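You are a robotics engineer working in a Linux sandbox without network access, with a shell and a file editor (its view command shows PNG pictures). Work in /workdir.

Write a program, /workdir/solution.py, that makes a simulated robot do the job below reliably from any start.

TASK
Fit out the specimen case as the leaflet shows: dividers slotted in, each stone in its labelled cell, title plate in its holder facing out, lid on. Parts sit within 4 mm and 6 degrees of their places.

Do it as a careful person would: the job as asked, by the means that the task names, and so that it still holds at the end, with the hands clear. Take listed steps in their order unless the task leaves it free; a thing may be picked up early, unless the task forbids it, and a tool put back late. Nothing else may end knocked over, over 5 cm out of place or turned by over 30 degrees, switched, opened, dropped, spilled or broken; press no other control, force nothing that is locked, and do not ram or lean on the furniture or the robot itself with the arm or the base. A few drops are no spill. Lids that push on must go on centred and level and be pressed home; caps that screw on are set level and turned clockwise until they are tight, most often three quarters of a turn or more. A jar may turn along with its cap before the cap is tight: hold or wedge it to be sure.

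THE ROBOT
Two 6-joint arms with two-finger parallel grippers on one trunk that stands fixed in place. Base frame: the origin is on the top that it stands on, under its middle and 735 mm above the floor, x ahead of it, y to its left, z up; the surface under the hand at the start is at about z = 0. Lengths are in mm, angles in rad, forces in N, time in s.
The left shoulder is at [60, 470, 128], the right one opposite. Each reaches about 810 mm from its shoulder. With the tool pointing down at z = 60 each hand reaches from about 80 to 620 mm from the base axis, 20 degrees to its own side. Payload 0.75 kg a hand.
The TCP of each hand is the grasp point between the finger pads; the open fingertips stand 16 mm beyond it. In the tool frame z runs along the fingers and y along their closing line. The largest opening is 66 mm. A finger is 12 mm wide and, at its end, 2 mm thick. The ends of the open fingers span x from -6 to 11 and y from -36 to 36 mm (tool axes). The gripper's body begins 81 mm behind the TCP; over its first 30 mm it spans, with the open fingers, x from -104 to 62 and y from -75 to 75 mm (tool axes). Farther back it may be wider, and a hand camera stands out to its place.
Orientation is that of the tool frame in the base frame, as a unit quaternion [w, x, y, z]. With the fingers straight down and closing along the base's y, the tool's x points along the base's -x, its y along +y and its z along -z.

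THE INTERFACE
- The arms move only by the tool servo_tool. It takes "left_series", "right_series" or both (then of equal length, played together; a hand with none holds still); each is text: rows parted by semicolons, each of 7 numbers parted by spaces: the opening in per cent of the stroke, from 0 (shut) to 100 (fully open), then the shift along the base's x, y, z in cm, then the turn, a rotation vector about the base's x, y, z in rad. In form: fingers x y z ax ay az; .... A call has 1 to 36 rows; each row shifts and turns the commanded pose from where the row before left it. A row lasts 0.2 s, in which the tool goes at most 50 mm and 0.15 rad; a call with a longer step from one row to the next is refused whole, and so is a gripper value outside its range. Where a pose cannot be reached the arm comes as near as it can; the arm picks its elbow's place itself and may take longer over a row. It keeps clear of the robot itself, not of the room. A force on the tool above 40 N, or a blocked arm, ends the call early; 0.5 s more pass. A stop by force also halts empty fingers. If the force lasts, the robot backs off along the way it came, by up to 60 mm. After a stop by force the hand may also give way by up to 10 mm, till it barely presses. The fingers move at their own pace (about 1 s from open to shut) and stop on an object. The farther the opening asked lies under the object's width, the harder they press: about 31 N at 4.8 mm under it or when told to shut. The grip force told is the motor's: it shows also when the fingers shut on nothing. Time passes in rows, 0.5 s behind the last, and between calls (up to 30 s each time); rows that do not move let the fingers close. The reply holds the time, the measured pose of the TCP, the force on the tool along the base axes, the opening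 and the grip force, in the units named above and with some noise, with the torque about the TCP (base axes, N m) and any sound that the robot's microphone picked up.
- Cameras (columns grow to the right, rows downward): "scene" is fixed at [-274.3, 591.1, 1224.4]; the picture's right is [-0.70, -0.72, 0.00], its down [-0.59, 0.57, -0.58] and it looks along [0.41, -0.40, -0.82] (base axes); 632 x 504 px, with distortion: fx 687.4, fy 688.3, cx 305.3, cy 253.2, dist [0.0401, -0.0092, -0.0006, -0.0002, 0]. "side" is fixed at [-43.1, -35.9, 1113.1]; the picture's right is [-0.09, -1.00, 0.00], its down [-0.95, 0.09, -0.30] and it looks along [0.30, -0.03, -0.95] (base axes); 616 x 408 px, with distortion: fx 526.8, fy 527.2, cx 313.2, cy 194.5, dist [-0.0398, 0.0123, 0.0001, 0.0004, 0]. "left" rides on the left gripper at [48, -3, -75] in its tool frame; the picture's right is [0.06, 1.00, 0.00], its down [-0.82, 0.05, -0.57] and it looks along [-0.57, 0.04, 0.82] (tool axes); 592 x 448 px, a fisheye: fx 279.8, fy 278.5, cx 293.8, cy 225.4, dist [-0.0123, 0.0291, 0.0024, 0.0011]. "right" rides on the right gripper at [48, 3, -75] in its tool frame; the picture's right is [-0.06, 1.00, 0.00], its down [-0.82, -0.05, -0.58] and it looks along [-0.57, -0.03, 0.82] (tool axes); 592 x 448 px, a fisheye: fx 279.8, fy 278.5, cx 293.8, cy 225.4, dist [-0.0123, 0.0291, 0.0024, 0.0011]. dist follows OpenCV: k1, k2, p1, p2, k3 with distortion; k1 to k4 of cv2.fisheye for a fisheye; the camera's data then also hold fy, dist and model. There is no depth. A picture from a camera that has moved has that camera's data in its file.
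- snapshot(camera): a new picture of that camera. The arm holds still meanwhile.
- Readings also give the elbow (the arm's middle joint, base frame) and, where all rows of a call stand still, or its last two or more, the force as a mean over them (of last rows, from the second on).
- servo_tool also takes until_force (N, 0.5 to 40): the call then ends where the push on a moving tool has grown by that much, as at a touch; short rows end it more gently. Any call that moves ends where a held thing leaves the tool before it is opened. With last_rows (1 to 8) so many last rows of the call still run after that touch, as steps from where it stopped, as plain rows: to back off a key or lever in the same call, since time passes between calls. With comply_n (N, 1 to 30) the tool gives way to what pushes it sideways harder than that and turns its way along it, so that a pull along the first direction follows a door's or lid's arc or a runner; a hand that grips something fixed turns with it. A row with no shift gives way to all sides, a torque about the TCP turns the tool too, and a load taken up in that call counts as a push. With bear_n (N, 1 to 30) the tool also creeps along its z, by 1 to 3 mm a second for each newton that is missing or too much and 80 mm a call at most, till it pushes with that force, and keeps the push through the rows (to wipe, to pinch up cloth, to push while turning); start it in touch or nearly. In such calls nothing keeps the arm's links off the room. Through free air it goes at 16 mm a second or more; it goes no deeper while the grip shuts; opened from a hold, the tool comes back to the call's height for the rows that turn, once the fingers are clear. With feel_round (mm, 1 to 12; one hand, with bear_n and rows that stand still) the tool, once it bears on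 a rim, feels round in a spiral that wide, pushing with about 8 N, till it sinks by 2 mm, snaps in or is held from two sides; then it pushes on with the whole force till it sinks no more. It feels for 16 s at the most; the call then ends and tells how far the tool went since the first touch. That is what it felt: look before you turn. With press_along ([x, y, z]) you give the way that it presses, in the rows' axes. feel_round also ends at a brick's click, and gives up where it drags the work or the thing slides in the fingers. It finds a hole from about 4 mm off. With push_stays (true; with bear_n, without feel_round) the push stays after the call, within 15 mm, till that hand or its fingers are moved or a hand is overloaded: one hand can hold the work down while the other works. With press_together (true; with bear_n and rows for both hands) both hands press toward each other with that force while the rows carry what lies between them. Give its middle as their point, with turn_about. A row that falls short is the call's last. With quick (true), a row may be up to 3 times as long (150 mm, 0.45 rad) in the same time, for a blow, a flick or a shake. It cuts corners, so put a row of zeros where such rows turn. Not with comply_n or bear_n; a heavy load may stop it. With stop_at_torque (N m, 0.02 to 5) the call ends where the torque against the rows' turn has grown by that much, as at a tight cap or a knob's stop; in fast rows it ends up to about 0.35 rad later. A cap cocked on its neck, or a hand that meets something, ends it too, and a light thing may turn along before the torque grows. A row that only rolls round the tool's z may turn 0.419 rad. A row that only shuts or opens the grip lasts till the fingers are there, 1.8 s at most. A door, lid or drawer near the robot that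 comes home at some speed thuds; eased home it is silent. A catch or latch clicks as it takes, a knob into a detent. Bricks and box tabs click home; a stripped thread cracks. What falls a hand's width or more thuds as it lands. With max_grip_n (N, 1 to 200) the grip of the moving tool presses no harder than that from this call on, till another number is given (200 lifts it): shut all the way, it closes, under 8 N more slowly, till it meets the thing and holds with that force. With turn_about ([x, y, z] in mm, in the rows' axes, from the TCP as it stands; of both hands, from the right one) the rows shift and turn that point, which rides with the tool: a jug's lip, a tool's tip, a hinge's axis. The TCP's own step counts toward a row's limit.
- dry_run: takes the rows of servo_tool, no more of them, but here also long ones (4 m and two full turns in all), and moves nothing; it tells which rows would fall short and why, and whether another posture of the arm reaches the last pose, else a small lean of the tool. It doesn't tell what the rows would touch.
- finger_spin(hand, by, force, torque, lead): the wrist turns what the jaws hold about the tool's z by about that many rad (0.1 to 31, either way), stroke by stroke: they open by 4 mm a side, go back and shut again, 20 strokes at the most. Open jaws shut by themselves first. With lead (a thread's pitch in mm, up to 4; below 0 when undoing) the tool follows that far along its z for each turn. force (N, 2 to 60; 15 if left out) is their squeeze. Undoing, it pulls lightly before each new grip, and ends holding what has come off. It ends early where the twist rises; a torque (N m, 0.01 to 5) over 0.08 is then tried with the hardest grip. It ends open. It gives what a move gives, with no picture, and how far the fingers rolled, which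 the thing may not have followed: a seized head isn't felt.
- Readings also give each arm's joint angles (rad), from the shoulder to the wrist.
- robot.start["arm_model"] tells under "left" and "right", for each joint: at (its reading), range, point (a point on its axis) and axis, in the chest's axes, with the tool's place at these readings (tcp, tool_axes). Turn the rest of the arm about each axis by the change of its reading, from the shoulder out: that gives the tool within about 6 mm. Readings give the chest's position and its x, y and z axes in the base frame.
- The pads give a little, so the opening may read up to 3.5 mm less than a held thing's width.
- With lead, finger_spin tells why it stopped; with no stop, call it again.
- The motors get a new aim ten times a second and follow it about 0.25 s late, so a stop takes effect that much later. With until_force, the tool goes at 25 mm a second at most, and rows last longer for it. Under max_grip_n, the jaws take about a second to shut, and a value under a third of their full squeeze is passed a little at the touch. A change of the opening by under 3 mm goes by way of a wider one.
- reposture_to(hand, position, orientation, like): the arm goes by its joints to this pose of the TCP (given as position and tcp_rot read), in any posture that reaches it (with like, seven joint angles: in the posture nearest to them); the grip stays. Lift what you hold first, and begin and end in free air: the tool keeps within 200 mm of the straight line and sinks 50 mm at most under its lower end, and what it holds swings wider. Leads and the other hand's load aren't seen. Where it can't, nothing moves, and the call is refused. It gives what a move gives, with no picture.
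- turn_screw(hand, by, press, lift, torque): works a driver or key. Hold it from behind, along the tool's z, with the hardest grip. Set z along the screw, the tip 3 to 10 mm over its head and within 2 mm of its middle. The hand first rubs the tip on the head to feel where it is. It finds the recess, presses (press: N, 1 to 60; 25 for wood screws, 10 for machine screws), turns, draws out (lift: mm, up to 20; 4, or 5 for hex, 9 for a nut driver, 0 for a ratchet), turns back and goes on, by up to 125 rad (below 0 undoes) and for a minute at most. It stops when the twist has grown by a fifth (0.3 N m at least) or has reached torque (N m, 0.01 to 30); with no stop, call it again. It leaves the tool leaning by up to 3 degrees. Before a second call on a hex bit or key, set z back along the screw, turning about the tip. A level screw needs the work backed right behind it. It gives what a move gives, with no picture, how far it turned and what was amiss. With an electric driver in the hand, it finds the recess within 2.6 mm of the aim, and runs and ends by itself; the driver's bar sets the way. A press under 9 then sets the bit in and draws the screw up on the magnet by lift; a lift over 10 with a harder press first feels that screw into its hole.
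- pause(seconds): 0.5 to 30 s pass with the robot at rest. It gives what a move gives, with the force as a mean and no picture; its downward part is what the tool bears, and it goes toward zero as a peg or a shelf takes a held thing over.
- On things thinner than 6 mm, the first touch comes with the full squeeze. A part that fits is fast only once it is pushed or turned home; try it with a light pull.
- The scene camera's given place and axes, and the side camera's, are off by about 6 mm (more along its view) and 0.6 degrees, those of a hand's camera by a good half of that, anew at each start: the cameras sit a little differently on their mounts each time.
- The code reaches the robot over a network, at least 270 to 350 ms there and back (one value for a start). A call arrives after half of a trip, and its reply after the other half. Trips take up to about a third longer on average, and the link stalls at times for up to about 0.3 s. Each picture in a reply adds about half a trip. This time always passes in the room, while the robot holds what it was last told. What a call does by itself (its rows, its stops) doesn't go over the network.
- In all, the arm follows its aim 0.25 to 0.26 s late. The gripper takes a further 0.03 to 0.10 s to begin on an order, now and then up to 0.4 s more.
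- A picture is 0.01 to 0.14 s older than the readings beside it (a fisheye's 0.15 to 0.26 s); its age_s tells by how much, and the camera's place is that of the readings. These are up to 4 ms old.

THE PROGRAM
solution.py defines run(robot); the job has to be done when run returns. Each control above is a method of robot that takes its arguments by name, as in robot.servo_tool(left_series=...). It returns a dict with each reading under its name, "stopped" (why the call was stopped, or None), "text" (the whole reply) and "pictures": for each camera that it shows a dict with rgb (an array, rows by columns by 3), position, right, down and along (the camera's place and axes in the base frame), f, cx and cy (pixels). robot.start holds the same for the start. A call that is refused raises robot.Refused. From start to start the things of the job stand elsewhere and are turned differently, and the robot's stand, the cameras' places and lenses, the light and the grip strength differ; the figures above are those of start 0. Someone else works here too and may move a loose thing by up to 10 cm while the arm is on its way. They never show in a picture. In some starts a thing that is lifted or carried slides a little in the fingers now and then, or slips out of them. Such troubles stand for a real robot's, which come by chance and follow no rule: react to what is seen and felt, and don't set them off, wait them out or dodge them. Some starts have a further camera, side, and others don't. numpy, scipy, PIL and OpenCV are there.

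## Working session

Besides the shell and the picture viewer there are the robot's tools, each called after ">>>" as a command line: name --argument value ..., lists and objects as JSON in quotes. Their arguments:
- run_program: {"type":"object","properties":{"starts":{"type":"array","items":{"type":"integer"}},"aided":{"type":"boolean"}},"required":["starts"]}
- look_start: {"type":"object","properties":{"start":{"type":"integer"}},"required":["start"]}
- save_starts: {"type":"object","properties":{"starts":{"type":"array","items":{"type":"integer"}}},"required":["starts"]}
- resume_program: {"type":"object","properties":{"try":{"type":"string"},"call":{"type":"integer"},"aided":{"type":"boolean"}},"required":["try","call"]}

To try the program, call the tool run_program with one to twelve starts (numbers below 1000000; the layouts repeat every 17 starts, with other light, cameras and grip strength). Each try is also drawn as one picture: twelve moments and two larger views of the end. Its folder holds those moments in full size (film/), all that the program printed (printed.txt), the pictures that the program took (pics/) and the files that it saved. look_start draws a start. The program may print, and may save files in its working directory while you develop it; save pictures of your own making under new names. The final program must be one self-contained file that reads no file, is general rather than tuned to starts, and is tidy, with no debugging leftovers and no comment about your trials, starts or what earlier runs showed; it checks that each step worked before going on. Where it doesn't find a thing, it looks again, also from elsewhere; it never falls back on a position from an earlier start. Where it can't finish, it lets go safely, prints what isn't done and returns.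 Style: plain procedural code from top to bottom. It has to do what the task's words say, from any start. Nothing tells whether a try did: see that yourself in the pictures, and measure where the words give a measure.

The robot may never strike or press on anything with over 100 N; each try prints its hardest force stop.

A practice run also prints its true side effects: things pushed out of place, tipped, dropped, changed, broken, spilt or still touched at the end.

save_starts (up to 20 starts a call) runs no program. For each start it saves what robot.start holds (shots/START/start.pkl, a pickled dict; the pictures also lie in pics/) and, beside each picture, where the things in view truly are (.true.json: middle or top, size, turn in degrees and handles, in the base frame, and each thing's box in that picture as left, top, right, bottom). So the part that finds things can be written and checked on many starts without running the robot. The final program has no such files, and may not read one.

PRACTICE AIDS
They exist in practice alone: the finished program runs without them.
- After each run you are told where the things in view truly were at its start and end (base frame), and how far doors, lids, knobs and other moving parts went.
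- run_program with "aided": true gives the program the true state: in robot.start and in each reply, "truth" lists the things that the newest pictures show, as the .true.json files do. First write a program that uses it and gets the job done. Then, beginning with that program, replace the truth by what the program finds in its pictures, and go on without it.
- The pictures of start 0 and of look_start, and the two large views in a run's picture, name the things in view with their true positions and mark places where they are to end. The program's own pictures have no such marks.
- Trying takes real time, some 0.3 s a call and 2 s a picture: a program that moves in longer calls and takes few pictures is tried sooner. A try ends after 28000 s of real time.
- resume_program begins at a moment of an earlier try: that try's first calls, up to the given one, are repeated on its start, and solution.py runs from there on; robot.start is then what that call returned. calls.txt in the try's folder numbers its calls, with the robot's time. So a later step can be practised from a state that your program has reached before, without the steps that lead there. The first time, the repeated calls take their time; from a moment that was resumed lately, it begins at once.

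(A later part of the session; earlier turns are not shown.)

```bash
cd /workdir; cat parts/40_*.py parts/45_*.py parts/50_*.py
```

```text
# --------------------------------------------------------------------------
# Pictures from the hand cameras
# --------------------------------------------------------------------------

BEST_SIGHT = np.radians(12)     # from the tool's axis: the part of the picture the fingers leave free


def camera_pose(shot, errors=None):
    hand = shot['hand']
    errors = arms[hand]['errors'] if errors is None else errors
    tool = shot['correction'] @ tool_pose(hand, shot['joints'], errors)
    return tool @ to_pose(errors[12:]) @ CAMERA_MOUNT[hand]


def project(shot, points):
    """Pixels of points given in the camera's frame."""
    radius = np.hypot(points[..., 0], points[..., 1]) + 1e-9
    angle = np.minimum(np.arctan2(radius, points[..., 2]), 1.5)
    scale = angle * np.polyval(np.r_[shot['dist'][::-1], 1], angle ** 2) / radius
    return points[..., :2] * scale[..., None] * shot['focal'] + shot['centre']


def sample(image, pixels, interpolation=cv2.INTER_LINEAR):
    pixels = pixels.astype(np.float32)
    return cv2.remap(image, pixels[..., 0], pixels[..., 1], interpolation)


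def photograph(hand):
    picture = session['robot'].snapshot(camera=hand)['pictures'][hand]
    return {'hand': hand, 'joints': arms[hand]['joints'], 'rgb': np.array(picture['rgb']),
            'focal': np.array([picture['f'], picture['fy']]), 'dist': np.array(picture['dist']),
            'centre': np.array([picture['cx'], picture['cy']]), 'correction': np.eye(4),
            'arms': {name: (arm['joints'], arm['width']) for name, arm in arms.items()}}


def open_view(shot):
    """Mask of the pixels in which the robot is not in its own way."""
    if 'open' in shot:
        return shot['open']
    hand, to_camera = shot['hand'], inverse(camera_pose(shot))
    mask = np.zeros(shot['rgb'].shape[:2], np.uint8)
    cv2.circle(mask, np.int32(shot['centre']).tolist(), int(1.1 * shot['focal'][0]), 1, -1)
    cv2.rectangle(mask, (0, 0), (mask.shape[1] - 1, mask.shape[0] - 1), 0, 4)

    def cover(points, border):
        outline = cv2.convexHull(np.int32(project(shot, apply(to_camera, points))))
        cv2.fillConvexPoly(mask, outline, 0)
        cv2.polylines(mask, [outline], True, 0, border)

    for name, (joints, width) in shot['arms'].items():
        for side in (-1, 1):
            finger = apply(tool_pose(name, joints), finger_points(width, side))
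            for first in range(0, len(finger) - 6, 6):
                cover(finger[first:first + 12], 5)
            cover(apply(tool_pose(name, joints),
                        grid((-35, 30), side * (width / 2 + np.array([8, 36])), (-50, -74))), 5)
        middles, radii = arm_balls(name, joints, hand_balls(width))
        own = 12 if name == hand else len(radii)
        for middle, radius in zip(middles[0, -own:], radii[-own:]):
            if radius > 0 and apply(to_camera, middle)[2] > radius / 2:
                cover(middle + grid(*[(-0.7, 0.7)] * 3) * radius * 0.9, 1)
    shot['open'] = mask
    return mask


def plan_points(frame, size, scale):
    """Points in rows (along y) and columns (along x) that tile a rectangle round a frame."""
    x, y = np.meshgrid(*[(np.arange(round(side / scale)) + 0.5) * scale - side / 2 for side in size])
    return apply(frame, np.dstack([x, y, 0 * x]))


def plan_view(shot, frame, size, scale):
    """The picture as it falls on a rectangle in the frame's xy plane, and where it is valid."""
    columns, rows = (round(side / scale) for side in size)
    coarse = 4 if columns % 4 == rows % 4 == 0 and columns > 200 else 1
    pixels = project(shot, plan_points(inverse(camera_pose(shot)) @ frame, size, scale * coarse))
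    pixels = cv2.resize(np.float32(pixels), (columns, rows))
    valid = sample(open_view(shot), pixels, cv2.INTER_NEAREST) > 0
    return sample(shot['rgb'], pixels).astype(np.float32), valid


def behind(eye, points, boxes, shrink):
    """Which points are hidden from the eye by one of the boxes."""
    rays = (points - eye)[:, None] + 1e-9
    half = np.maximum(boxes[:, 3:] - shrink, 0.1)
    one, two = (boxes[:, :3] - half - eye) / rays, (boxes[:, :3] + half - eye) / rays
    enter, leave = np.minimum(one, two).max(axis=-1), np.maximum(one, two).min(axis=-1)
    return ((enter < leave) & (enter < 1) & (leave > 0)).any(axis=1)


def hidden(eye, points, skip=()):
    """Which points of the room a known thing hides from the eye."""
    covered = behind(eye, points, FIXTURES, 0)
    for name, thing in things.items():
        if name not in skip and name not in doubted:
            back = inverse(thing['pose'])
            covered |= behind(apply(back, eye), apply(back, points), thing['shape']['screens'], 0.3)
    return covered


def view_pose(hand, target, bearing, slant, distance):
    """The tool pose whose camera looks at the target along a bearing, slanted from the plumb."""
    sight = shift(*target) @ turn('z', bearing) @ turn('y', -np.asarray(slant))
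    return (sight @ shift(z=distance) @ turn('y', BEST_SIGHT) @ POINTING_DOWN
            @ shift(*-CAMERA_MOUNT[hand][:3, 3]))


def behind_arm(hand, eye, points):
    """Which points an arm hides from the eye."""
    middles, radii = arm_balls(hand, arms[hand]['joints'], hand_balls(arms[hand]['width']))
    rays, middles = (points - eye)[:, None], middles[0] - eye
    along = np.clip((rays * middles).sum(axis=2) / length(rays) ** 2, 0, 1)
    return (length(along[..., None] * rays - middles) < radii + 5).any(axis=1)


def look(hand, points, eye, skip=()):
    """Photograph some points from as near to the wished place as the arm can safely get."""
    points, other = np.atleast_2d(points), OTHER[hand]
    target, busy = points.mean(axis=0), bool(arms[other]['held'])
    arms[hand]['opening'] = 0 if arms[hand]['held'] else FULL_OPENING
    choices = grid(np.radians(range(0, 360, 15)), np.radians(range(-10, 70, 10)))
    tools = np.vstack([view_pose(hand, target, *choices.T, length(eye - target) * factor)
                       for factor in (1, 1.25, 1.6, 2)])
    joints = joints_for(hand, tools)
    reachable = joint_margin(joints) > 0.02
    joints, eyes = joints[reachable], (tools @ CAMERA_MOUNT[hand])[reachable, :3, 3]
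    cost = length(eyes - eye) + 8 * np.abs(joints - arms[hand]['joints']).sum(axis=1)
    views = []
    for index in np.argsort(cost):
        if len(views) < 25 and clearance(hand, joints[index], other_arm=busy)[0] > 24:
            unseen = hidden(eyes[index], points, skip) | (busy & behind_arm(other, eyes[index], points))
            views.append((cost[index] + 400 * unseen.mean(), index))
    for _, index in sorted(views)[:6]:
        if not busy and behind_arm(other, eyes[index], points).any():
            rest(other)
        if not busy or free_path(hand, joints[index]) is not None:
            travel(hand, joints[index])
            return photograph(hand)
    raise Trouble(f'the {hand} camera cannot get a view')


# --------------------------------------------------------------------------
# The shapes of the job's things
# --------------------------------------------------------------------------

def edges(*corners, closed=False, piece=12, ink=False):
    """Pieces (middle, half vector, printed or not) of the line through some corners."""
    corners = np.array(corners, float)
    pieces = []
    for start, end in zip(corners, np.roll(corners, -1, axis=0) if closed else corners[1:]):
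        count = max(1, round(length(end - start) / piece))
        pieces += [np.r_[start + (end - start) * (index + 0.5) / count,
                         (end - start) * 0.42 / count, ink] for index in range(count)]
    return np.array(pieces)


def rectangle(half_x, half_y, z, **options):
    return edges((half_x, half_y, z), (-half_x, half_y, z), (-half_x, -half_y, z),
                 (half_x, -half_y, z), closed=True, **options)


def circle(x, y, z, radius, count=14, **options):
    angles = np.arange(count) * 2 * np.pi / count
    radius /= np.cos(np.pi / count) ** 0.7
    return edges(*np.c_[x + radius * np.cos(angles), y + radius * np.sin(angles), 0 * angles + z],
                 closed=True, piece=99, **options)


def make_shape(boxes, *edge_lists, screens=None):
    boxes = np.reshape(boxes, (-1, 6))
    return {'boxes': boxes, 'screens': boxes if screens is None else np.reshape(screens, (-1, 6)),
            'edges': np.vstack([np.zeros((0, 7)), *edge_lists])}


# The outline of the open fingers as a hand's camera sees it, in the tool frame.
FINGERS = make_shape([(0, 0, -200, 1, 1, 1)], *[line for s in (-1, 1) for line in (
    edges((6.7, 33 * s, 16), (0.2, 33 * s, 16), piece=2.2),
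    edges((-1.9, 33 * s, 14), (-6.5, 33 * s, -14), piece=6),
    edges((8.9, 35 * s, 14), (13.2, 45 * s, -8), piece=5))])

# The case's frame lies on the middle of its card, x away from the plate holder.
CARD_HEIGHT, LINER_HEIGHT, RIM_HEIGHT, PITCH = 19.4, 33.6, 41.6, 62.0
CELLS = grid((PITCH, 0, -PITCH), np.array([1.5, 0.5, -0.5, -1.5]) * PITCH, [0])
RING_OFFSET, RING_RADIUS = -3.1, 18.6
# How much each cell's ring darkens the card in red, green and blue.
RING_INKS = np.array([(6, 8, 4), (3, 4, 9), (7, 4, 6), (1, 1, 1), (3, 6.5, 7), (4, 6, 7),
                      (7, 6, 3), (0, 0.5, 9), (1, 1, 1), (1, 9, 4), (1, 1, 1), (1, 5, 9)])
CASE_WALLS = [wall for s in (-1, 1) for wall in (
    box((96 * s, 102 * s), (-133, 133), (-10, RIM_HEIGHT)),
    box((-102, 102), (127 * s, 133 * s), (-10, RIM_HEIGHT)),
    box((91 * s, 96 * s), (-127, 127), (0, LINER_HEIGHT)),
    box((-96, 96), (122 * s, 127 * s), (0, LINER_HEIGHT)))]
HOLDER_POSTS = [post for s in (-1, 1) for post in (
    box((-109.3, -107.3), (29.5 * s, 39.5 * s), (-8, 17.5)),
    box((-109.3, -102), (36.3 * s, 39.5 * s), (-8, 17.5)))]
RINGS = make_shape(CASE_WALLS, *[circle(*cell, RING_RADIUS, ink=True) for cell in CELLS])
CASE = make_shape(
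    CASE_WALLS + [box((-96, 96), (-127, 127), (-10, 0)), box((-109.3, -102), (-39.5, 39.5), (-8, 17.5))],
    *[circle(*cell + (RING_OFFSET, 0, 0), RING_RADIUS, ink=True) for cell in CELLS],
    rectangle(102, 133, RIM_HEIGHT), rectangle(91, 122, LINER_HEIGHT), rectangle(91, 122, 0, piece=24),
    rectangle(102, 133, -10, piece=24), screens=CASE_WALLS + HOLDER_POSTS)

# The lid's frame lies on the middle of its top.
LID_BARS = [bar for s in (-1, 1) for bar in (box((83.7 * s, 95.5 * s), (-126.3, 126.3), (-8, 0)),
                                             box((-95.5, 95.5), (114.3 * s, 126.3 * s), (-8, 0)))]
KNOB = box((-7, 7), (-7, 7), (0, 21.5))
LID = make_shape([box((-95.5, 95.5), (-126.3, 126.3), (-8, 0)), KNOB],
                 rectangle(95.5, 126.3, 0), rectangle(83.7, 114.3, 0), rectangle(95.5, 126.3, -8, piece=24),
                 circle(0, 0, 21.5, 9.2, count=12), screens=LID_BARS)


def slab(half_length, half_width, half_height, notches=(), notched_edge=1):
    """A strip that stands along x round its middle, notched from its upper or lower edge."""
    x, z = half_length, half_height
    lines = [edges((end, -half_width, level), (end, half_width, level))
             for end in (-x, x) for level in (-z, z)]
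    for y in (-half_width, half_width):
        outline = [(x, y, -z), (-x, y, -z), (-x, y, z)]
        for place in notches:
            outline += [(place - 2.2, y, z), (place - 2.2, y, 0), (place + 2.2, y, 0), (place + 2.2, y, z)]
        lines.append(edges(*np.array(outline + [(x, y, z)]) * (1, 1, notched_edge), closed=True, piece=10))
    return make_shape([(0, 0, 0, x, half_width, z)], *lines)


LONG_DIVIDER = slab(126.5, 2, 13, (-PITCH, 0, PITCH))
SHORT_DIVIDER = slab(95.5, 2, 13, (-PITCH / 2, PITCH / 2), -1)
PLATE = slab(35, 1.5, 15.5)

MAT = make_shape([box((-159.5, 159.5), (-440, 440), (-MAT_TOP, 0))], rectangle(159.5, 440, 0, piece=24),
                 rectangle(151.7, 428, 0, piece=24), screens=[])
# The leaflet's frame lies on the middle of its lower edge; it leans back along x.
LEAFLET = make_shape(
    [box((0.46 * z, 190), (-213, 213), (z, z + 20)) for z in range(0, 280, 20)],
    edges((129, 210.7, 276), (0, 210.7, 1), (0, -210.7, 1), (129, -210.7, 276), piece=16),
    screens=[box((0.47 * z + 24, 150), (-205, 205), (z, z + 40)) for z in range(0, 240, 40)])


# --------------------------------------------------------------------------
# Fitting a thing's edges to pictures
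# --------------------------------------------------------------------------

def trace(shot, shape, pose, spread, skip):
    """Search across each visible edge piece of a shape for edges in the picture.

    Gives, for each piece, the offsets (pixels) and weights of the edges found, and how a
    small change of the pose, in units of spread, moves the piece across itself.
    """
    camera = camera_pose(shot)
    to_camera, eye = inverse(camera) @ pose, camera[:3, 3]
    pieces = shape['edges']
    spots = pieces[:, None, :3] + np.linspace(-1, 1, 7)[:, None] * pieces[:, None, 3:6]
    pixels = project(shot, apply(to_camera, spots))
    tangent = pixels[:, -1] - pixels[:, 0]
    seen = sample(open_view(shot), pixels, cv2.INTER_NEAREST).all(axis=1) & (length(tangent) > 2)
    for end in (0, -1):
        seen[seen] = ~(hidden(eye, apply(pose, spots[seen, end]), skip)
                       | behind(apply(inverse(pose), eye), spots[seen, end], shape['screens'], 0.3))
    if not seen.any():
        return None
    pieces, pixels, tangent = pieces[seen], pixels[seen], tangent[seen]
    normal = tangent[:, ::-1] * [1, -1] / length(tangent)[:, None]
    moved = [project(shot, apply(to_camera @ to_pose(nudge), pieces[:, :3]))
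             for nudge in np.diag(spread) / 100]
    rates = ((np.array(moved) - pixels[:, 3]) * normal).sum(axis=2).T * 100

    reach = int(np.clip(2.5 * np.percentile(length(rates), 90), 3, 45)) + 4
    offsets = np.arange(-reach, reach + 0.1, 0.5)
    band = (pixels[:, :, None] + normal[:, None, None] * offsets[:, None]).reshape(-1, len(offsets), 2)
    colours = sample(shot['rgb'].astype(np.float32), band, cv2.INTER_CUBIC)
    colours = colours.reshape(len(pieces), 7, -1, 3).mean(axis=1)
    smooth = cv2.GaussianBlur(colours, (7, 1), 1.1)
    level = cv2.blur(colours.mean(axis=2), (17, 1)) + 12
    step = length(np.roll(smooth, 1, axis=1) - np.roll(smooth, -1, axis=1))
    before, after = np.roll(smooth, 5, axis=1), np.roll(smooth, -5, axis=1)
    line = np.maximum(length(before + after - 2 * smooth) - length(before - after), 0) / 2
    ink = pieces[:, 6:] > 0
    strength = np.where(ink, length(before + after - 2 * smooth), step) / level
    low, high = np.roll(strength, 1, axis=1), np.roll(strength, -1, axis=1)
    peak = (strength > low) & (strength >= high) & (np.abs(offsets) < reach - 2.5)
    peak &= sample(open_view(shot), band[3::7], cv2.INTER_NEAREST) > 0
    place = offsets + 0.25 * (low - high) / np.minimum(low + high - 2 * strength, -1e-6)
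    contrast = np.where(ink, line / level, strength) * peak
    best = np.argsort(-contrast, axis=1)[:, :8]
    contrast = np.take_along_axis(contrast, best, axis=1)
    return {'points': pieces[:, :3], 'pixels': pixels[:, 3], 'normal': normal, 'rates': rates,
            'offsets': np.take_along_axis(place * peak, best, axis=1),
            'weights': contrast ** 2 / (contrast ** 2 + 0.06 ** 2)}


def agreement(offsets, weights, predicted, blur):
    """How well each piece lies on a picture edge, and that edge's offset."""
    match = weights * np.exp(-0.5 * np.minimum((offsets - predicted[..., None]) / blur, 9) ** 2)
    nearest = match.argmax(axis=-1)[..., None]
    return (np.take_along_axis(match, nearest, axis=-1)[..., 0],
            np.take_along_axis(np.broadcast_to(offsets, match.shape), nearest, axis=-1)[..., 0])


def best_change(rates, offsets, weights, done, tries):
    """The change of pose, in units of its spread, that lays the most pieces on edges."""
    guesses = np.zeros((1, 6))
    if tries:
        places = np.arange(-50, 50.1, 0.5)
        table = agreement(offsets[:, None], weights[:, None], places, 1.5)[0]
        table -= cv2.blur(table, (41, 1))
        random = np.random.default_rng(0)
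        for scatter in (1.0, 0.3):
            guesses = np.repeat(guesses, tries // len(guesses), axis=0)
            guesses = guesses + scatter * random.normal(size=guesses.shape)
            columns = np.clip(np.rint(guesses @ rates.T * 2).astype(int) + 100, 0, 200)
            score = table[np.arange(len(rates)), columns].sum(axis=1)
            guesses = guesses[np.argsort(-score)[:16]]
        guesses = np.vstack([guesses, np.zeros(6)])
    for blur in (2, 1.5, 1.2, 1, 0.8, 0.8, 0.8) if tries else (1, 0.8, 0.7, 0.6, 0.6):
        match, target = agreement(offsets, weights, guesses @ rates.T, blur)
        normal = np.einsum('gn,ni,nj->gij', match / blur ** 2, rates, rates) + np.eye(6)
        pull = (match * target / blur ** 2) @ rates - done
        guesses = np.linalg.solve(normal, pull[..., None])[..., 0]
    score = agreement(offsets, weights, guesses @ rates.T, 0.8)[0].sum(axis=1)
    return guesses[np.argmax(score - 0.5 * length(guesses + done) ** 2)]


def fit(shape, pose, shots, spread, skip=(), tries=2400):
    """Lay a shape on the pictures, starting from a pose that is off by about spread.

    The spread is in the shape's axes (3 in mm, 3 in degrees). Gives the pose and a quality
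    (0 to 1) that is high if the pictures confirm many edges, in every part of the shape.
    """
    spread = np.r_[spread[:3], np.radians(spread[3:])] + 1e-4
    done = np.zeros(6)
    for scale, tries in ((1, tries), (0.3, tries // 4), (0.05, 0)):
        traces = [found for shot in shots
                  if (found := trace(shot, shape, pose, spread * scale, skip))]
        if not traces:
            return pose, 0.0
        points, rates, offsets, weights = (np.vstack([found[key] for found in traces])
                                           for key in ('points', 'rates', 'offsets', 'weights'))
        scale = scale if tries else 1
        rates = rates if tries else rates / 0.05
        change = best_change(rates, offsets, weights, done * scale, tries)
        pose = pose @ to_pose(change * scale * spread)
        done += change * scale
    match = agreement(offsets, weights, rates @ change, 0.9)[0]
    part = (3 * points[:, 0] / (np.abs(shape['edges'][:, 0]).max() + 0.1) + 3).astype(int)
    shares = (np.bincount(part, match) + 6 * match.mean()) / (np.bincount(part) + 6)
    return pose, (2 * match.mean() + shares.min()) / 3 * match.sum() / (match.sum() + 3)
```

```bash
cd /workdir; cat parts/60_*.py parts/70_*.py
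```

```text
# --------------------------------------------------------------------------
# Finding the case's card, and learning the arms' errors from its rings
# --------------------------------------------------------------------------

def search_rings(shot, frame, size, angles):
    """Score and pose of the best match of the card's twelve rings round a frame."""
    image, valid = plan_view(shot, frame, size, 1.0)
    image = np.log(cv2.GaussianBlur(image, (0, 0), 0.7) + 10)
    ink = cv2.morphologyEx(image, cv2.MORPH_BLACKHAT, np.ones((5, 5)))
    ink *= (valid / np.maximum(1, ink.max(axis=2) / 0.2))[..., None]
    ink = cv2.resize(ink, None, fx=0.5, fy=0.5, interpolation=cv2.INTER_AREA)
    rows, columns = ink.shape[:2]
    away = np.hypot(*np.mgrid[-14:15, -14:15]) * 2
    margin, best = 75, (0.0, frame)
    for scale in np.arange(0.88, 1.14, 0.04):
        ring = np.exp(-0.5 * ((away - RING_RADIUS * scale) / 1.5) ** 2)
        disc = 1.0 * (away < (RING_RADIUS + 5) * scale)
        rings = np.maximum(cv2.filter2D(ink, -1, ring / ring.sum() - disc / disc.sum()), 1e-6)
        likeness = (rings / length(rings)[..., None]) @ (RING_INKS.T / length(RING_INKS))
        maps = np.float32(np.sqrt(length(rings))[..., None] * np.exp(15 * (likeness - 1)))
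        maps = cv2.blur(cv2.dilate(maps, np.ones((3, 3))), (3, 3))
        maps = [np.pad(layer, margin) for layer in cv2.split(maps)]
        for angle in angles:
            steps = np.rint(apply(turn('z', angle), CELLS) * scale / 2).astype(int) + margin
            total = sum(layer[y:y + rows, x:x + columns] for layer, (x, y, _) in zip(maps, steps))
            _, score, _, (column, row) = cv2.minMaxLoc(total)
            if score > best[0]:
                pose = frame @ shift(2 * column + 1 - size[0] / 2, 2 * row + 1 - size[1] / 2)
                eye = camera_pose(shot)[:3, 3]
                pose[:3, 3] = eye + (pose[:3, 3] - eye) / scale
                best = score, pose @ turn('z', angle)
    return best


def sighting(shot, shape, pose, spread):
    """A shape's pose before the camera, and the weights that go with that measurement; or None."""
    pose, quality = fit(shape, pose, [shot], spread, skip=things)
    if quality < 0.48:
        return None
    found = trace(shot, shape, pose, np.full(6, 1e-4), things)
    good = agreement(found['offsets'], found['weights'], np.zeros(len(found['rates'])), 0.6)[0] > 0.4
    view = inverse(camera_pose(shot)) @ pose
    points = apply(view, found['points'][good])
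    moved = np.array([project(shot, apply(to_pose(nudge), points)) for nudge in np.eye(6) * 1e-4])
    rates = ((moved - project(shot, points)) * found['normal'][good]).sum(axis=2) * 1e4
    unsteady = np.repeat([0.25, 0.0008], 3) * (0.3 if shape is FINGERS else 1)
    variance = 0.2 * inverse(rates @ rates.T + 1e-6 * np.eye(6)) + np.diag(unsteady ** 2)
    return {'shot': shot, 'shape': shape, 'view': view,
            'weights': np.linalg.cholesky(inverse(variance)).T}


def sight_rings(shot, card):
    pose = search_rings(shot, card, (320, 380), np.radians(np.arange(-9, 10, 3)))[1]
    return sighting(shot, RINGS, pose, (3, 3, 5, 3, 3, 1.5))


def sight_fingers(shots):
    """The open fingers, which stay put in one hand's pictures, tell how its camera is mounted."""
    blend = np.uint8(np.percentile([shot['rgb'] for shot in shots], 70, axis=0))
    shot = shots[0] | {'rgb': blend, 'open': np.ones(blend.shape[:2], np.uint8)}
    return sighting(shot, FINGERS, tool_pose(shot['hand'], shot['joints']), (3, 3, 4, 0.3, 0.3, 0.3))


def solve_errors(sightings, card):
    """The arms' errors and the card's pose that explain the sightings, and those which fit."""
    def unpack(unknowns):
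        errors = {hand: unknowns[18 * index:18 * index + 18] * ERROR_SIZE
                  for index, hand in enumerate(HANDS)}
        return errors, card @ shift(*unknowns[36:38] * 30) @ turn('z', unknowns[38] * 0.1)

    def misses(unknowns):
        errors, pose = unpack(unknowns)
        rows = []
        for seen in sightings:
            shot, own = seen['shot'], errors[seen['shot']['hand']]
            place = pose if seen['shape'] is RINGS else tool_pose(shot['hand'], shot['joints'], own)
            miss = inverse(seen['view'] @ inverse(place) @ camera_pose(shot, own))
            rows.append(seen['weights'] @ np.r_[miss[:3, 3], cv2.Rodrigues(miss[:3, :3])[0][:, 0]])
        return np.array(rows)

    def softened(unknowns, scale):
        rows = misses(unknowns)
        size = length(rows)[:, None] / scale + 1e-6
        return np.r_[(rows * np.sqrt(np.log1p(size ** 2)) / size).ravel(), unknowns]

    unknowns = np.zeros(39)
    for scale in (100, 20, 5):
        unknowns = least_squares(softened, unknowns, args=[scale], max_nfev=6).x
    fits = (length(misses(unknowns)) < 6) & (np.abs(unknowns[:36]).max() < 5)
    return *unpack(unknowns), list(itertools.compress(sightings, fits))


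def varied_views(hand, card, count):
    """Joint angles, as unlike each other as can be, from which the card is in view."""
    choices = grid(np.radians(range(0, 360, 15)), np.radians(range(-10, 45, 10)))
    target = card[:3, 3] + (0, 25 * SIDE[hand], 0)
    joints = joints_for(hand, np.vstack([view_pose(hand, target, *choices.T, distance)
                                         for distance in (200, 270)]))
    joints = joints[joint_margin(joints) > 0.08]
    joints = joints[clearance(hand, joints, floor=MAT_TOP + 30, other_arm=False) > 45]
    chosen = [arms[hand]['joints']]
    for _ in range(min(count, len(joints))):
        apart = length((joints[:, None] - np.array(chosen)) * [2, 2, 1.5, 1.5, 1.5, 0.5])
        chosen.append(joints[apart.min(axis=1).argmax()])
    return sorted(chosen[1:], key=lambda angles: angles[5])


# Places for the camera in a look over the table: x, distance from the middle, bearing inward.
SURVEY = ((340, 40, -90), (260, 320, -90), (100, 80, 0), (100, 240, 0), (500, 320, -60),
          (460, 360, 0), (380, 200, 90), (260, 560, 90), (420, 560, 90), (620, 480, 150))


def survey(hand, height):
    rest(OTHER[hand])
    arms[hand]['opening'] = FULL_OPENING
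    shots = []
    for x, y, bearing in SURVEY:
        eye = x, y * SIDE[hand], height
        joints = joints_for(hand, view_pose(hand, eye, -np.radians(bearing) * SIDE[hand], 0.1, 0))
        if joint_margin(joints) > 0 and clearance(hand, joints, other_arm=False)[0] > 20:
            travel(hand, joints)
            shots.append(photograph(hand))
    return shots


def find_card(shots):
    """The card's rough pose, and the pictures that look down on its part of the table."""
    table = shift(400, 0, CARD_HEIGHT)
    points = plan_points(table, (300, 400), 10)
    facing = sorted(shots, key=lambda shot: -nearness(shot, points)[
        plan_view(shot, table, (300, 400), 10)[1]].sum())[:4]
    card = max((search_rings(shot, table, (600, 700), np.radians(range(-180, 180, 4)))
                for shot in facing), key=lambda found: found[0])[1]
    card[2, 3] = CARD_HEIGHT
    return card, facing


def learn_errors(shots, card):
    """Learn the arms' errors from pictures of the card. Gives the card's pose, if all adds up."""
    sightings = [sight_rings(shot, card) for shot in shots]
    sightings += [sight_fingers([shot for shot in shots if shot['hand'] == hand]) for hand in HANDS]
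    sightings = list(filter(None, sightings))
    errors, card, fitting = solve_errors(sightings, card)
    kinds = [(seen['shot']['hand'], seen['shape'] is RINGS) for seen in fitting]
    print('   calibration', len(sightings), [kinds.count((hand, rings)) for hand in HANDS for rings in (True, False)])
    if len(sightings) - len(fitting) > 2 or any(
            kinds.count((hand, True)) < 5 or (hand, False) not in kinds for hand in HANDS):
        return None
    for hand in HANDS:
        arms[hand]['errors'] = errors[hand]
    return card


def calibrate():
    """Look over the table and view the card from all sides. Gives both sets of pictures, and the card."""
    for height in (320, 300, 340):
        shots = [shot for hand in HANDS for shot in survey(hand, height)]
        card, card_shots = find_card(shots)
        for hand in HANDS:
            rest(OTHER[hand])
            for joints in varied_views(hand, card, 8):
                travel(hand, joints)
                card_shots.append(photograph(hand))
        if (card := learn_errors(card_shots, card)) is not None:
            for shot in shots + card_shots:
                shot.pop('open', None)
            return shots, card_shots[4:], card
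    raise Trouble('the rings on the card of the case were not seen well enough')
# --------------------------------------------------------------------------
# Searching for things by their outlines
# --------------------------------------------------------------------------

TABLE_MIDDLE, TABLE_SIZE = (380, 0), (768, 1344)


def nearness(shot, points):
    """The weight of a picture for some points: the more squarely it looks down on them, the more."""
    rays = camera_pose(shot)[:3, 3] - points
    return np.float32(np.maximum(rays[..., 2], 0) / length(rays)) ** 5


def footprint(pose, boxes, points, margin):
    """Which points lie over some boxes, seen from above."""
    corners = np.vstack([part[:3] + (part[3:] + 0.1) * grid(*[(-1, 1)] * 3) for part in boxes])
    outline = cv2.convexHull(np.float32(apply(pose, corners)[:, :2]))[:, 0]
    inside = np.ones(points.shape[:-1], bool)
    for corner, side in zip(outline, np.roll(outline, -1, axis=0) - outline):
        inside[inside] = (points[inside][:, :2] - corner) @ (side[::-1] * [1, -1]) < margin * length(side)
    return inside


def covered(points, names, margin):
    """Which points lie over one of these things or over a foot of the robot."""
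    places = [(things[name]['pose'], things[name]['shape']['boxes']) for name in names]
    places += [(np.eye(4), np.array(foot)) for foot in (FIXTURES, *STANDS.values())]
    return np.any([footprint(*place, points, margin) for place in places], axis=0)


def plan_edges(shots, frame, size):
    """The edges in a level plane that the pictures agree on, as vectors of twice their angle."""
    points = plan_points(frame, size, 8)
    total, weight = 0, 0.1
    for shot in shots:
        image, valid = plan_view(shot, frame, size, 1.0)
        image = np.log(cv2.GaussianBlur(image, (0, 0), 0.7) + 10)
        dx, dy = (cv2.Sobel(image, -1, order, 1 - order, scale=0.125) for order in (1, 0))
        vectors = cv2.merge([cv2.transform(part, np.ones((1, 3))) for part in (dy * dy - dx * dx, -2 * dx * dy)])
        share = cv2.resize(nearness(shot, points), size) * valid
        vectors *= (share / (cv2.magnitude(*cv2.split(vectors)) + 0.04 ** 2))[..., None]
        total, weight = total + vectors, weight + share
    total = total / weight[..., None]
    return total - cv2.blur(total, (21, 21))


def search(shape, lie, shots, middle, size, avoid):
    """Likely poses of a shape that lies like this, but is shifted and turned on the table."""
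    middles, halves = apply(lie, shape['edges'][:, :3]), shape['edges'][:, 3:6] @ lie[:3, :3].T
    levels, counts = np.unique(middles[:, 2].round(1), return_counts=True)
    level = levels[counts > len(middles) / 10].max()
    top = np.flatnonzero(np.abs(middles[:, 2] - level) < 0.1)
    top = top[::1 + len(top) // 70]
    frame = shift(*middle, level)
    vectors = cv2.GaussianBlur(plan_edges(shots, frame, size), (0, 0), 1.0)
    vectors = cv2.resize(vectors, None, fx=0.5, fy=0.5, interpolation=cv2.INTER_AREA)
    points = plan_points(frame, size, 2)
    vectors[covered(points, avoid, 6)] = 0
    reach = int(length(middles[top, :2]).max() / 2) + 2
    across, diagonal = (np.pad(layer, reach) for layer in cv2.split(vectors))
    rows, columns = vectors.shape[:2]
    directions = (2 * np.arctan2(halves[top, 1], halves[top, 0]) + 1).round(3) % 6.283 - 1
    best, best_angle = np.zeros((2, rows, columns), np.float32)
    for angle in np.arange(-np.pi / 2, np.pi / 2, max(1.6 / reach, 0.015)):
        score = np.zeros((rows, columns), np.float32)
        steps = np.rint(apply(turn('z', angle), middles[top]) / 2).astype(int) + reach
        for direction in np.unique(directions.round(2)):
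            doubled = direction + 2 * angle
            layer = cv2.addWeighted(across, np.cos(doubled), diagonal, np.sin(doubled), 0)
            for x, y, _ in steps[directions.round(2) == direction]:
                score += layer[y:y + rows, x:x + columns]
        best_angle[score > best] = angle
        np.maximum(best, score, out=best)
    poses = []
    for _ in range(12):
        column, row = cv2.minMaxLoc(best)[3]
        poses.append(shift(*points[row, column, :2]) @ turn('z', best_angle[row, column]) @ lie)
        core = np.percentile(middles[top, :2], (15, 85), axis=0).T
        best[footprint(poses[-1] @ inverse(lie), [box(*core, (0, 0))], points, 8)
             & (np.abs(np.sin(best_angle - best_angle[row, column])) < 0.3)] = 0
    return poses


def best_views(shots, shape, pose, count):
    """The pictures that show a shape best."""
    points = apply(pose, shape['edges'][::3, :3])

    def worth(shot):
        local = apply(inverse(camera_pose(shot)), points)
        seen = sample(open_view(shot), project(shot, local)[None], cv2.INTER_NEAREST)[0]
        return (seen / length(local)).sum()

    return sorted(shots, key=worth, reverse=True)[:count]
```

```bash
cd /workdir; cat parts/75_*.py parts/80_*.py
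```

```text
# --------------------------------------------------------------------------
# Finding the stones and telling them apart
# --------------------------------------------------------------------------

TONE_MIX = np.float32([[1, -1, 0], [0, -1, 1], [1 / 3, 1 / 3, 1 / 3]])
MAT_TINT, WOOD_TINT = np.array([-0.17, 0.03]), np.array([0.14, -0.2])


# In the order of the cells: length, width and height; redness, blueness and lightness; and how
# much those three vary with the light.
STONES = {
    'amethyst': ((37, 31, 27), (0.42, 0.93, -0.25), (0.08, 0.12, 0.2)),
    'pyrite': ((33, 27, 25), (0.07, -0.66, 0.3), (0.1, 0.35, 0.6)),
    'malachite': ((39, 30, 21), (-0.94, -0.41, -0.18), (0.14, 0.08, 0.2)),
    'quartz crystal': ((41, 24, 20), (-0.02, 0.07, 0.66), (0.05, 0.06, 0.22)),
    'jasper': ((36, 30, 23), (1.05, -0.15, -0.38), (0.14, 0.08, 0.2)),
    'ammonite': ((39, 37, 16), (0.23, -0.25, 0.07), (0.06, 0.07, 0.2)),
    'sodalite': ((36, 31, 25), (-0.36, 0.7, -0.06), (0.09, 0.12, 0.2)),
    'sulphur': ((35, 31, 26), (0.04, -0.96, 0.38), (0.05, 0.16, 0.22)),
    'obsidian': ((36, 28, 22), (-0.02, 0.11, -0.94), (0.06, 0.07, 0.3)),
    'rose quartz': ((35, 30, 25), (0.18, 0.14, 0.59), (0.07, 0.06, 0.2)),
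    'sea urchin': ((38, 36, 22), (-0.04, 0.06, 0.47), (0.05, 0.06, 0.2)),
    'carnelian': ((38, 27, 21), (0.51, -0.86, 0.03), (0.11, 0.12, 0.2))}


def tones(shot, frame, size, scale):
    """A plan view in logarithms of redness, blueness and lightness; the card counts as white."""
    image, valid = plan_view(shot, frame, size, scale)
    return cv2.transform(np.log(image + 8), TONE_MIX) - arms[shot['hand']]['white'], valid


def learn_white(shots, card):
    for hand in HANDS:
        arms[hand]['white'] = np.float32(0)
        views = [tones(shot, card, (120, 180), 3) for shot in shots if shot['hand'] == hand]
        arms[hand]['white'] = np.median(np.vstack([view[valid] for view, valid in views]),
                                        axis=0) * np.float32([1, 1, 0])


def is_ground(view):
    return np.minimum(length(view[..., :2] - MAT_TINT), length(view[..., :2] - WOOD_TINT)) < 0.14


def stone_spots(shots, middle, size, avoid, height=15):
    """Places, best first, where something of a stone's size stands out from the table or the mat."""
    frame = shift(*middle, height)
    points = plan_points(frame, size, 4)
    free = ~covered(points, avoid, 5)
    angles = np.arange(12) * np.pi / 6
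    steps = np.rint(np.c_[np.cos(angles), np.sin(angles)] * 7).astype(int)
    total, weight = 0, 0.1
    for shot in shots:
        view, valid = tones(shot, frame, size, 2)
        view = cv2.resize(view, points.shape[1::-1], interpolation=cv2.INTER_AREA)
        view = cv2.GaussianBlur(view, (0, 0), 0.9)
        share = nearness(shot, points)
        valid = valid[::2, ::2] & free & (share > 0.02)
        valid[valid] = ~hidden(camera_pose(shot)[:3, 3], points[valid], set(things) - set(avoid))
        valid = cv2.erode(np.uint8(valid), np.ones((3, 3))) > 0
        known = np.array([np.roll(valid, step, (0, 1)) for step in steps])
        ground = np.array([np.roll(is_ground(view), step, (0, 1)) for step in steps]) & known
        contrasts = [length((view - np.roll(view, step, (0, 1))) * np.float32([1, 1, 0.5])) for step in steps]
        contrast = np.sort(np.where(known, contrasts, 9), axis=0)[1]
        share *= valid & (known.sum(axis=0) > 6)
        total = total + share * contrast / (contrast + 0.15) * np.minimum(ground.sum(axis=0) / 6, 1)
        weight = weight + share
    score = cv2.GaussianBlur(total / weight, (0, 0), 1.3)
    spots = []
    while score.max() > 0.17 and len(spots) < 50:
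        spots.append(points[np.unravel_index(score.argmax(), score.shape)])
        score[length(points - spots[-1]) < 30] = 0
    return spots


def best_ring(scores):
    """For each ray (row), the step (column) at which a smooth closed line gains the most."""
    rays, steps = scores.shape
    bend = 0.035 * np.subtract.outer(np.arange(steps), np.arange(steps)) ** 2
    total, sources = np.zeros(steps), []
    for row in np.tile(scores, (2, 1)):
        sources.append((total - bend).argmax(axis=1))
        total = (total - bend).max(axis=1) + row
    line = [total.argmax()]
    for source in sources[:0:-1]:
        line.append(source[line[-1]])
    return np.roll(line[::-1][rays // 2:rays // 2 + rays], rays // 2)


def stone_outline(shot, middle):
    """Trace the stone that lies about here: its middle, its widths, its colours; or None."""
    angles, radii = np.arange(48) * np.pi / 24, np.arange(0, 32, 0.5)
    rays = np.c_[np.cos(angles), np.sin(angles)]
    for _ in range(3):
        view, valid = tones(shot, shift(*middle), (66, 66), 0.5)
        pixels = 65.5 + 2 * rays[:, None] * radii[:, None]
        polar, valid = sample(cv2.GaussianBlur(view, (0, 0), 1.2), pixels), sample(np.uint8(valid), pixels, 0) > 0
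        if valid[:, :40].mean() < 0.97:
            return None
        ground = polar[:, -10:].mean(axis=1)
        change = polar - ground[:, None]
        unlike = (length(change[..., :2]) / 0.12) ** 2 + (change[..., 2] / np.where(change[..., 2] > 0, 0.2, 0.45)) ** 2
        unlike = cv2.blur(np.float32(unlike / (unlike + 1)), (7, 1))
        edge = length(np.gradient(polar, axis=1) * [1, 1, 0.6]) ** 2
        edge = edge / (edge + 0.025 ** 2)
        scores = edge + np.roll(unlike, 4, axis=1) - np.roll(unlike, -5, axis=1)
        line = 14 + best_ring(scores[:, 14:54])
        hull = cv2.convexHull(np.float32(rays * radii[line, None]))
        moments = cv2.moments(hull)
        offset = np.array([moments['m10'], moments['m01'], 0]) / moments['m00']
        middle = middle + offset
        if length(offset) < 1.5:
            break
    inside = polar[(radii < 0.8 * radii[line, None]) & (radii > 2)]
    on_wood = ground[:, 0] - ground[:, 1] > 0.07
    return {'middle': middle, 'widths': np.ptp(hull[:, 0] @ rays[:24].T, axis=0), 'hull': hull[:, 0] - offset[:2],
            'near': nearness(shot, middle), 'eye': camera_pose(shot)[:3, 3],
            'closed': np.sort(scores[np.arange(48), line])[:32].mean(),
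            'tone': np.median(inside, axis=0) - (0, 0, np.median(ground[:, 2] - 0.3 * on_wood)),
            'spread': np.std(inside, axis=0), 'ground': is_ground(ground).mean()}


def mismatch(name, outline):
    """How unlike a traced outline is to the named stone."""
    size, tone, variation = STONES[name]
    blur = 2.0 + 6 * (1 - outline['near'])
    misses = np.r_[(outline['tone'] - tone) / variation,
                   (outline['widths'].max() - size[0]) / (1.5 * blur),
                   (outline['widths'].min() - size[1]) / blur]
    return (3 * np.log1p(misses ** 2 / 5).sum() + np.log(np.divide(variation, (0.07, 0.1, 0.2))).sum() / 2
            + 12 * max(1.1 - outline['closed'], 0))


def support_height(points):
    return np.select([footprint(things[name]['pose'], things[name]['shape']['boxes'], points, 0)
                      for name in ('case', 'mat')], [CARD_HEIGHT, MAT_TOP], 0)


def note_stone(name, outline):
    """Enter a stone among the things; its frame's y runs the way in which it is narrowest."""
    widths, height = outline['widths'], STONES[name][0][2]
    narrowest = widths.argmin()
    widths = np.roll(widths, -narrowest)
    middle, eye = outline['middle'], outline['eye']
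    level = support_height(middle + grid((-7, 0, 7), (-7, 0, 7), [0])).mean() + height / 2
    middle = eye + (middle - eye) * (level - eye[2]) / (middle[2] - eye[2])
    shape = make_shape([(0, 0, 0, widths[12] / 2 - 1, widths[0] / 2 - 1, height / 2)])
    things[name] = {'shape': shape, 'widths': widths,
                    'pose': shift(*middle) @ turn('z', narrowest * np.pi / 24 - np.pi / 2)}
    doubted.discard(name)


def stone_costs(names, seen):
    """The mismatch of each name with a stone's outlines; the clearer views count for more."""
    return np.average([[mismatch(name, outline) for name in names] for outline in seen], axis=0,
                      weights=[outline['near'] / length(outline['eye'] - outline['middle']) ** 3
                               for outline in seen])


def find_stones(names, shots, middle=TABLE_MIDDLE, size=TABLE_SIZE):
    """Share out the names among the stones that the pictures show and that have none yet."""
    avoid = [name for name in things if name not in (*names, *doubted, 'mat')]
    sightings = []
    for spot in stone_spots(shots, middle, size, avoid):
        views = [shot for shot in sorted(shots, key=lambda shot: -nearness(shot, spot))[:8]
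                 if nearness(shot, spot) > 0.1
                 and not hidden(camera_pose(shot)[:3, 3], spot[None], names)[0]]
        seen = list(itertools.islice(filter(None, (stone_outline(shot, spot) for shot in views)), 3))
        if not seen or any(length(seen[0]['middle'] - other[0]['middle']) < 18 for other in sightings):
            continue
        best, second = np.sort(stone_costs(STONES, seen))[:2]
        if best < 9 and (best > 4 or second < best + 4 or seen[0]['near'] < 0.5):
            spot = seen[0]['middle']
            with contextlib.suppress(Trouble):
                shot = look(nearest_hand(spot), spot, spot + (0, 0, 200), names)
                seen = [*filter(None, [stone_outline(shot, spot)]), *seen]
        if best < 9:
            sightings.append(seen)
    costs = np.full((len(names), len(sightings) + len(names)), 8.0)
    for column, seen in enumerate(sightings):
        costs[:, column] = stone_costs(names, seen)
    for row, column in zip(*linear_sum_assignment(costs)):
        if column < len(sightings):
            note_stone(names[row], sightings[column][0])
            print('   %s %.1f next %.1f/%.1f' % (names[row], costs[row, column], np.sort(np.delete(costs[row], column))[0], np.sort(np.delete(costs[:, column], row), axis=0)[:1].sum()), things[names[row]]['pose'][:3, 3].round())


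# --------------------------------------------------------------------------
# Knowing where everything is
# --------------------------------------------------------------------------

LONG_DIVIDERS = ('first long divider', 'second long divider')
SHORT_DIVIDERS = ('first short divider', 'second short divider', 'third short divider')
DIVIDERS = LONG_DIVIDERS + SHORT_DIVIDERS
STRIPS = (*DIVIDERS, 'title plate')
SHAPES = {'case': CASE, 'mat': MAT, 'leaflet': LEAFLET, 'lid': LID,
          **dict.fromkeys(LONG_DIVIDERS, LONG_DIVIDER), **dict.fromkeys(SHORT_DIVIDERS, SHORT_DIVIDER),
          'title plate': PLATE}
HALF_TURN, OVERTURN = turn('z', np.pi), turn('y', np.pi)


def note(name, pose):
    """Enter where a part is; what sits in the case goes along with it."""
    things.setdefault(name, {'shape': SHAPES[name]})['pose'] = pose
    doubted.discard(name)
    for thing in things.values():
        if name == 'case' and 'seat' in thing:
            thing['pose'] = pose @ thing['seat']


def shape_of(name):
    return SHAPES.get(name) or things[name]['shape']


def half_size(name):
    return shape_of(name)['boxes'][0, 3:]


def foot_depth(name):
    """How far a thing reaches down from its frame."""
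    return (shape_of(name)['boxes'][:, 5] - shape_of(name)['boxes'][:, 2]).max()


def roll_of(pose):
    """How far a strip has rolled about its length from standing upright."""
    return np.arctan2(pose[2, 1], pose[2, 2])


def note_rest(name):
    """Enter the blocks between which a strip stands."""
    half_length, _, half_height = half_size(name)
    spans = [(-26, 26)] if name == 'title plate' else [
        (side * (half_length - 35), side * (half_length - 15)) for side in (-1, 1)]
    rests.append((things[name]['pose'] @ shift(z=-half_height),
                  np.array([box(span, (-14, 14), (0, 9.8)) for span in spans])))


def lies(name):
    """The ways in which a part may lie on the table, the likeliest first."""
    foot = foot_depth(name)
    if name in ('mat', 'leaflet'):
        return [shift(z=foot)]
    return [shift(z=MAT_TOP + foot), shift(z=foot)]


def find_part(name, shots, middle=TABLE_MIDDLE, size=TABLE_SIZE):
    shape = SHAPES[name]
    avoid = [other for other, thing in things.items() if other not in (name, *doubted)
             and (other != 'mat' or name == 'leaflet') and 'seat' not in thing]
    skip = [other for other in things if other not in avoid]
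    spread = (3, 12, 0.5, 0.1, 1, 1) if name == 'leaflet' else (3, 2, 0.3, 0.1, 0.1, 1)
    for lie in lies(name):
        poses = search(shape, lie, shots, middle, size, avoid)
        if name in ('case', 'leaflet'):
            poses += [pose @ HALF_TURN for pose in poses]
        pose, quality = max((fit(shape, pose, best_views(shots, shape, pose, 4), spread, skip)
                             for pose in poses), key=lambda found: found[1])
        print('   find', name, round(quality, 2), pose[:3, 3].round(), round(np.degrees(heading(pose))))
        if quality > 0.56:
            return note(name, pose)


def find(names, shots, *region):
    for name in names:
        if name in SHAPES:
            find_part(name, shots, *region)
    if stones := [name for name in names if name in STONES]:
        find_stones(stones, shots, *region)


def is_known(name):
    return name in things and name not in doubted


def find_again(name):
    """Look round the place where a thing was last seen, then over the whole table."""
    if name in things:
        middle = np.r_[things[name]['pose'][:2, 3], 25]
        hand = nearest_hand(middle)
        shots = [look(hand, middle + (*aside, 0), middle + (*aside, 270) + (-40, 0, 0), things)
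                 for aside in ((0, 60), (0, -60), (-70, 0))]
        find([name], shots, middle[:2], (480, 480))
    for height in (300, 350):
        if not is_known(name):
            find([name], [shot for hand in free_hands() for shot in survey(hand, height)])
    if not is_known(name):
        raise Trouble(f'the {name} is nowhere to be seen')


def confirm(name, shot):
    """Make a thing's place exact from a close picture, in which it has to show where expected."""
    thing = things[name]
    if name in STONES:
        outline = stone_outline(shot, thing['pose'][:3, 3])
        print('   confirm', name, outline and round(mismatch(name, outline), 1))
        if outline and mismatch(name, outline) < 7:
            return note_stone(name, outline)
    else:
        pose, spread = thing['pose'], (2, 2, 0, 0, 0, 0.7)
        if name == 'case':
            pose = shift(*pose[:2, 3], CARD_HEIGHT) @ turn('z', heading(pose))
            spread = 2, 2, 1, 0.2, 0.2, 0.7
        pose, quality = fit(thing['shape'], pose, [shot], spread, [name])
        print('   confirm', name, round(quality, 2), (gap(thing['pose'], pose) * [1, 1, 1, 57, 57, 57]).round(1))
        if quality > 0.45:
            return note(name, pose)
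    doubted.add(name)
    raise Trouble(f'the {name} is not where it was')


def explore():
    """Look over the table, learn the arms' errors and find the things of the job."""
    # Until it has been seen, the space beyond the hands counts as taken.
    things['unseen'] = {'pose': np.eye(4), 'shape': make_shape(
        box((495, 700), (-260, 260), (0, 310)), screens=[])}
    shots, card_shots, card = calibrate()
    learn_white(card_shots, card)
    unseen = things.pop('unseen')
    note('case', card @ shift(-RING_OFFSET))
    find_part('mat', shots)
    if not is_known('mat'):
        raise Trouble('the mat was not found')
    find_part('leaflet', shots, things['mat']['pose'][:2, 3] + (270, 0), (304, 800))
    find(['lid', *STRIPS], shots)
    for name in filter(is_known, STRIPS):
        note_rest(name)
    find(STONES, shots + card_shots)
    if not is_known('leaflet'):
        things['unseen'] = unseen
```

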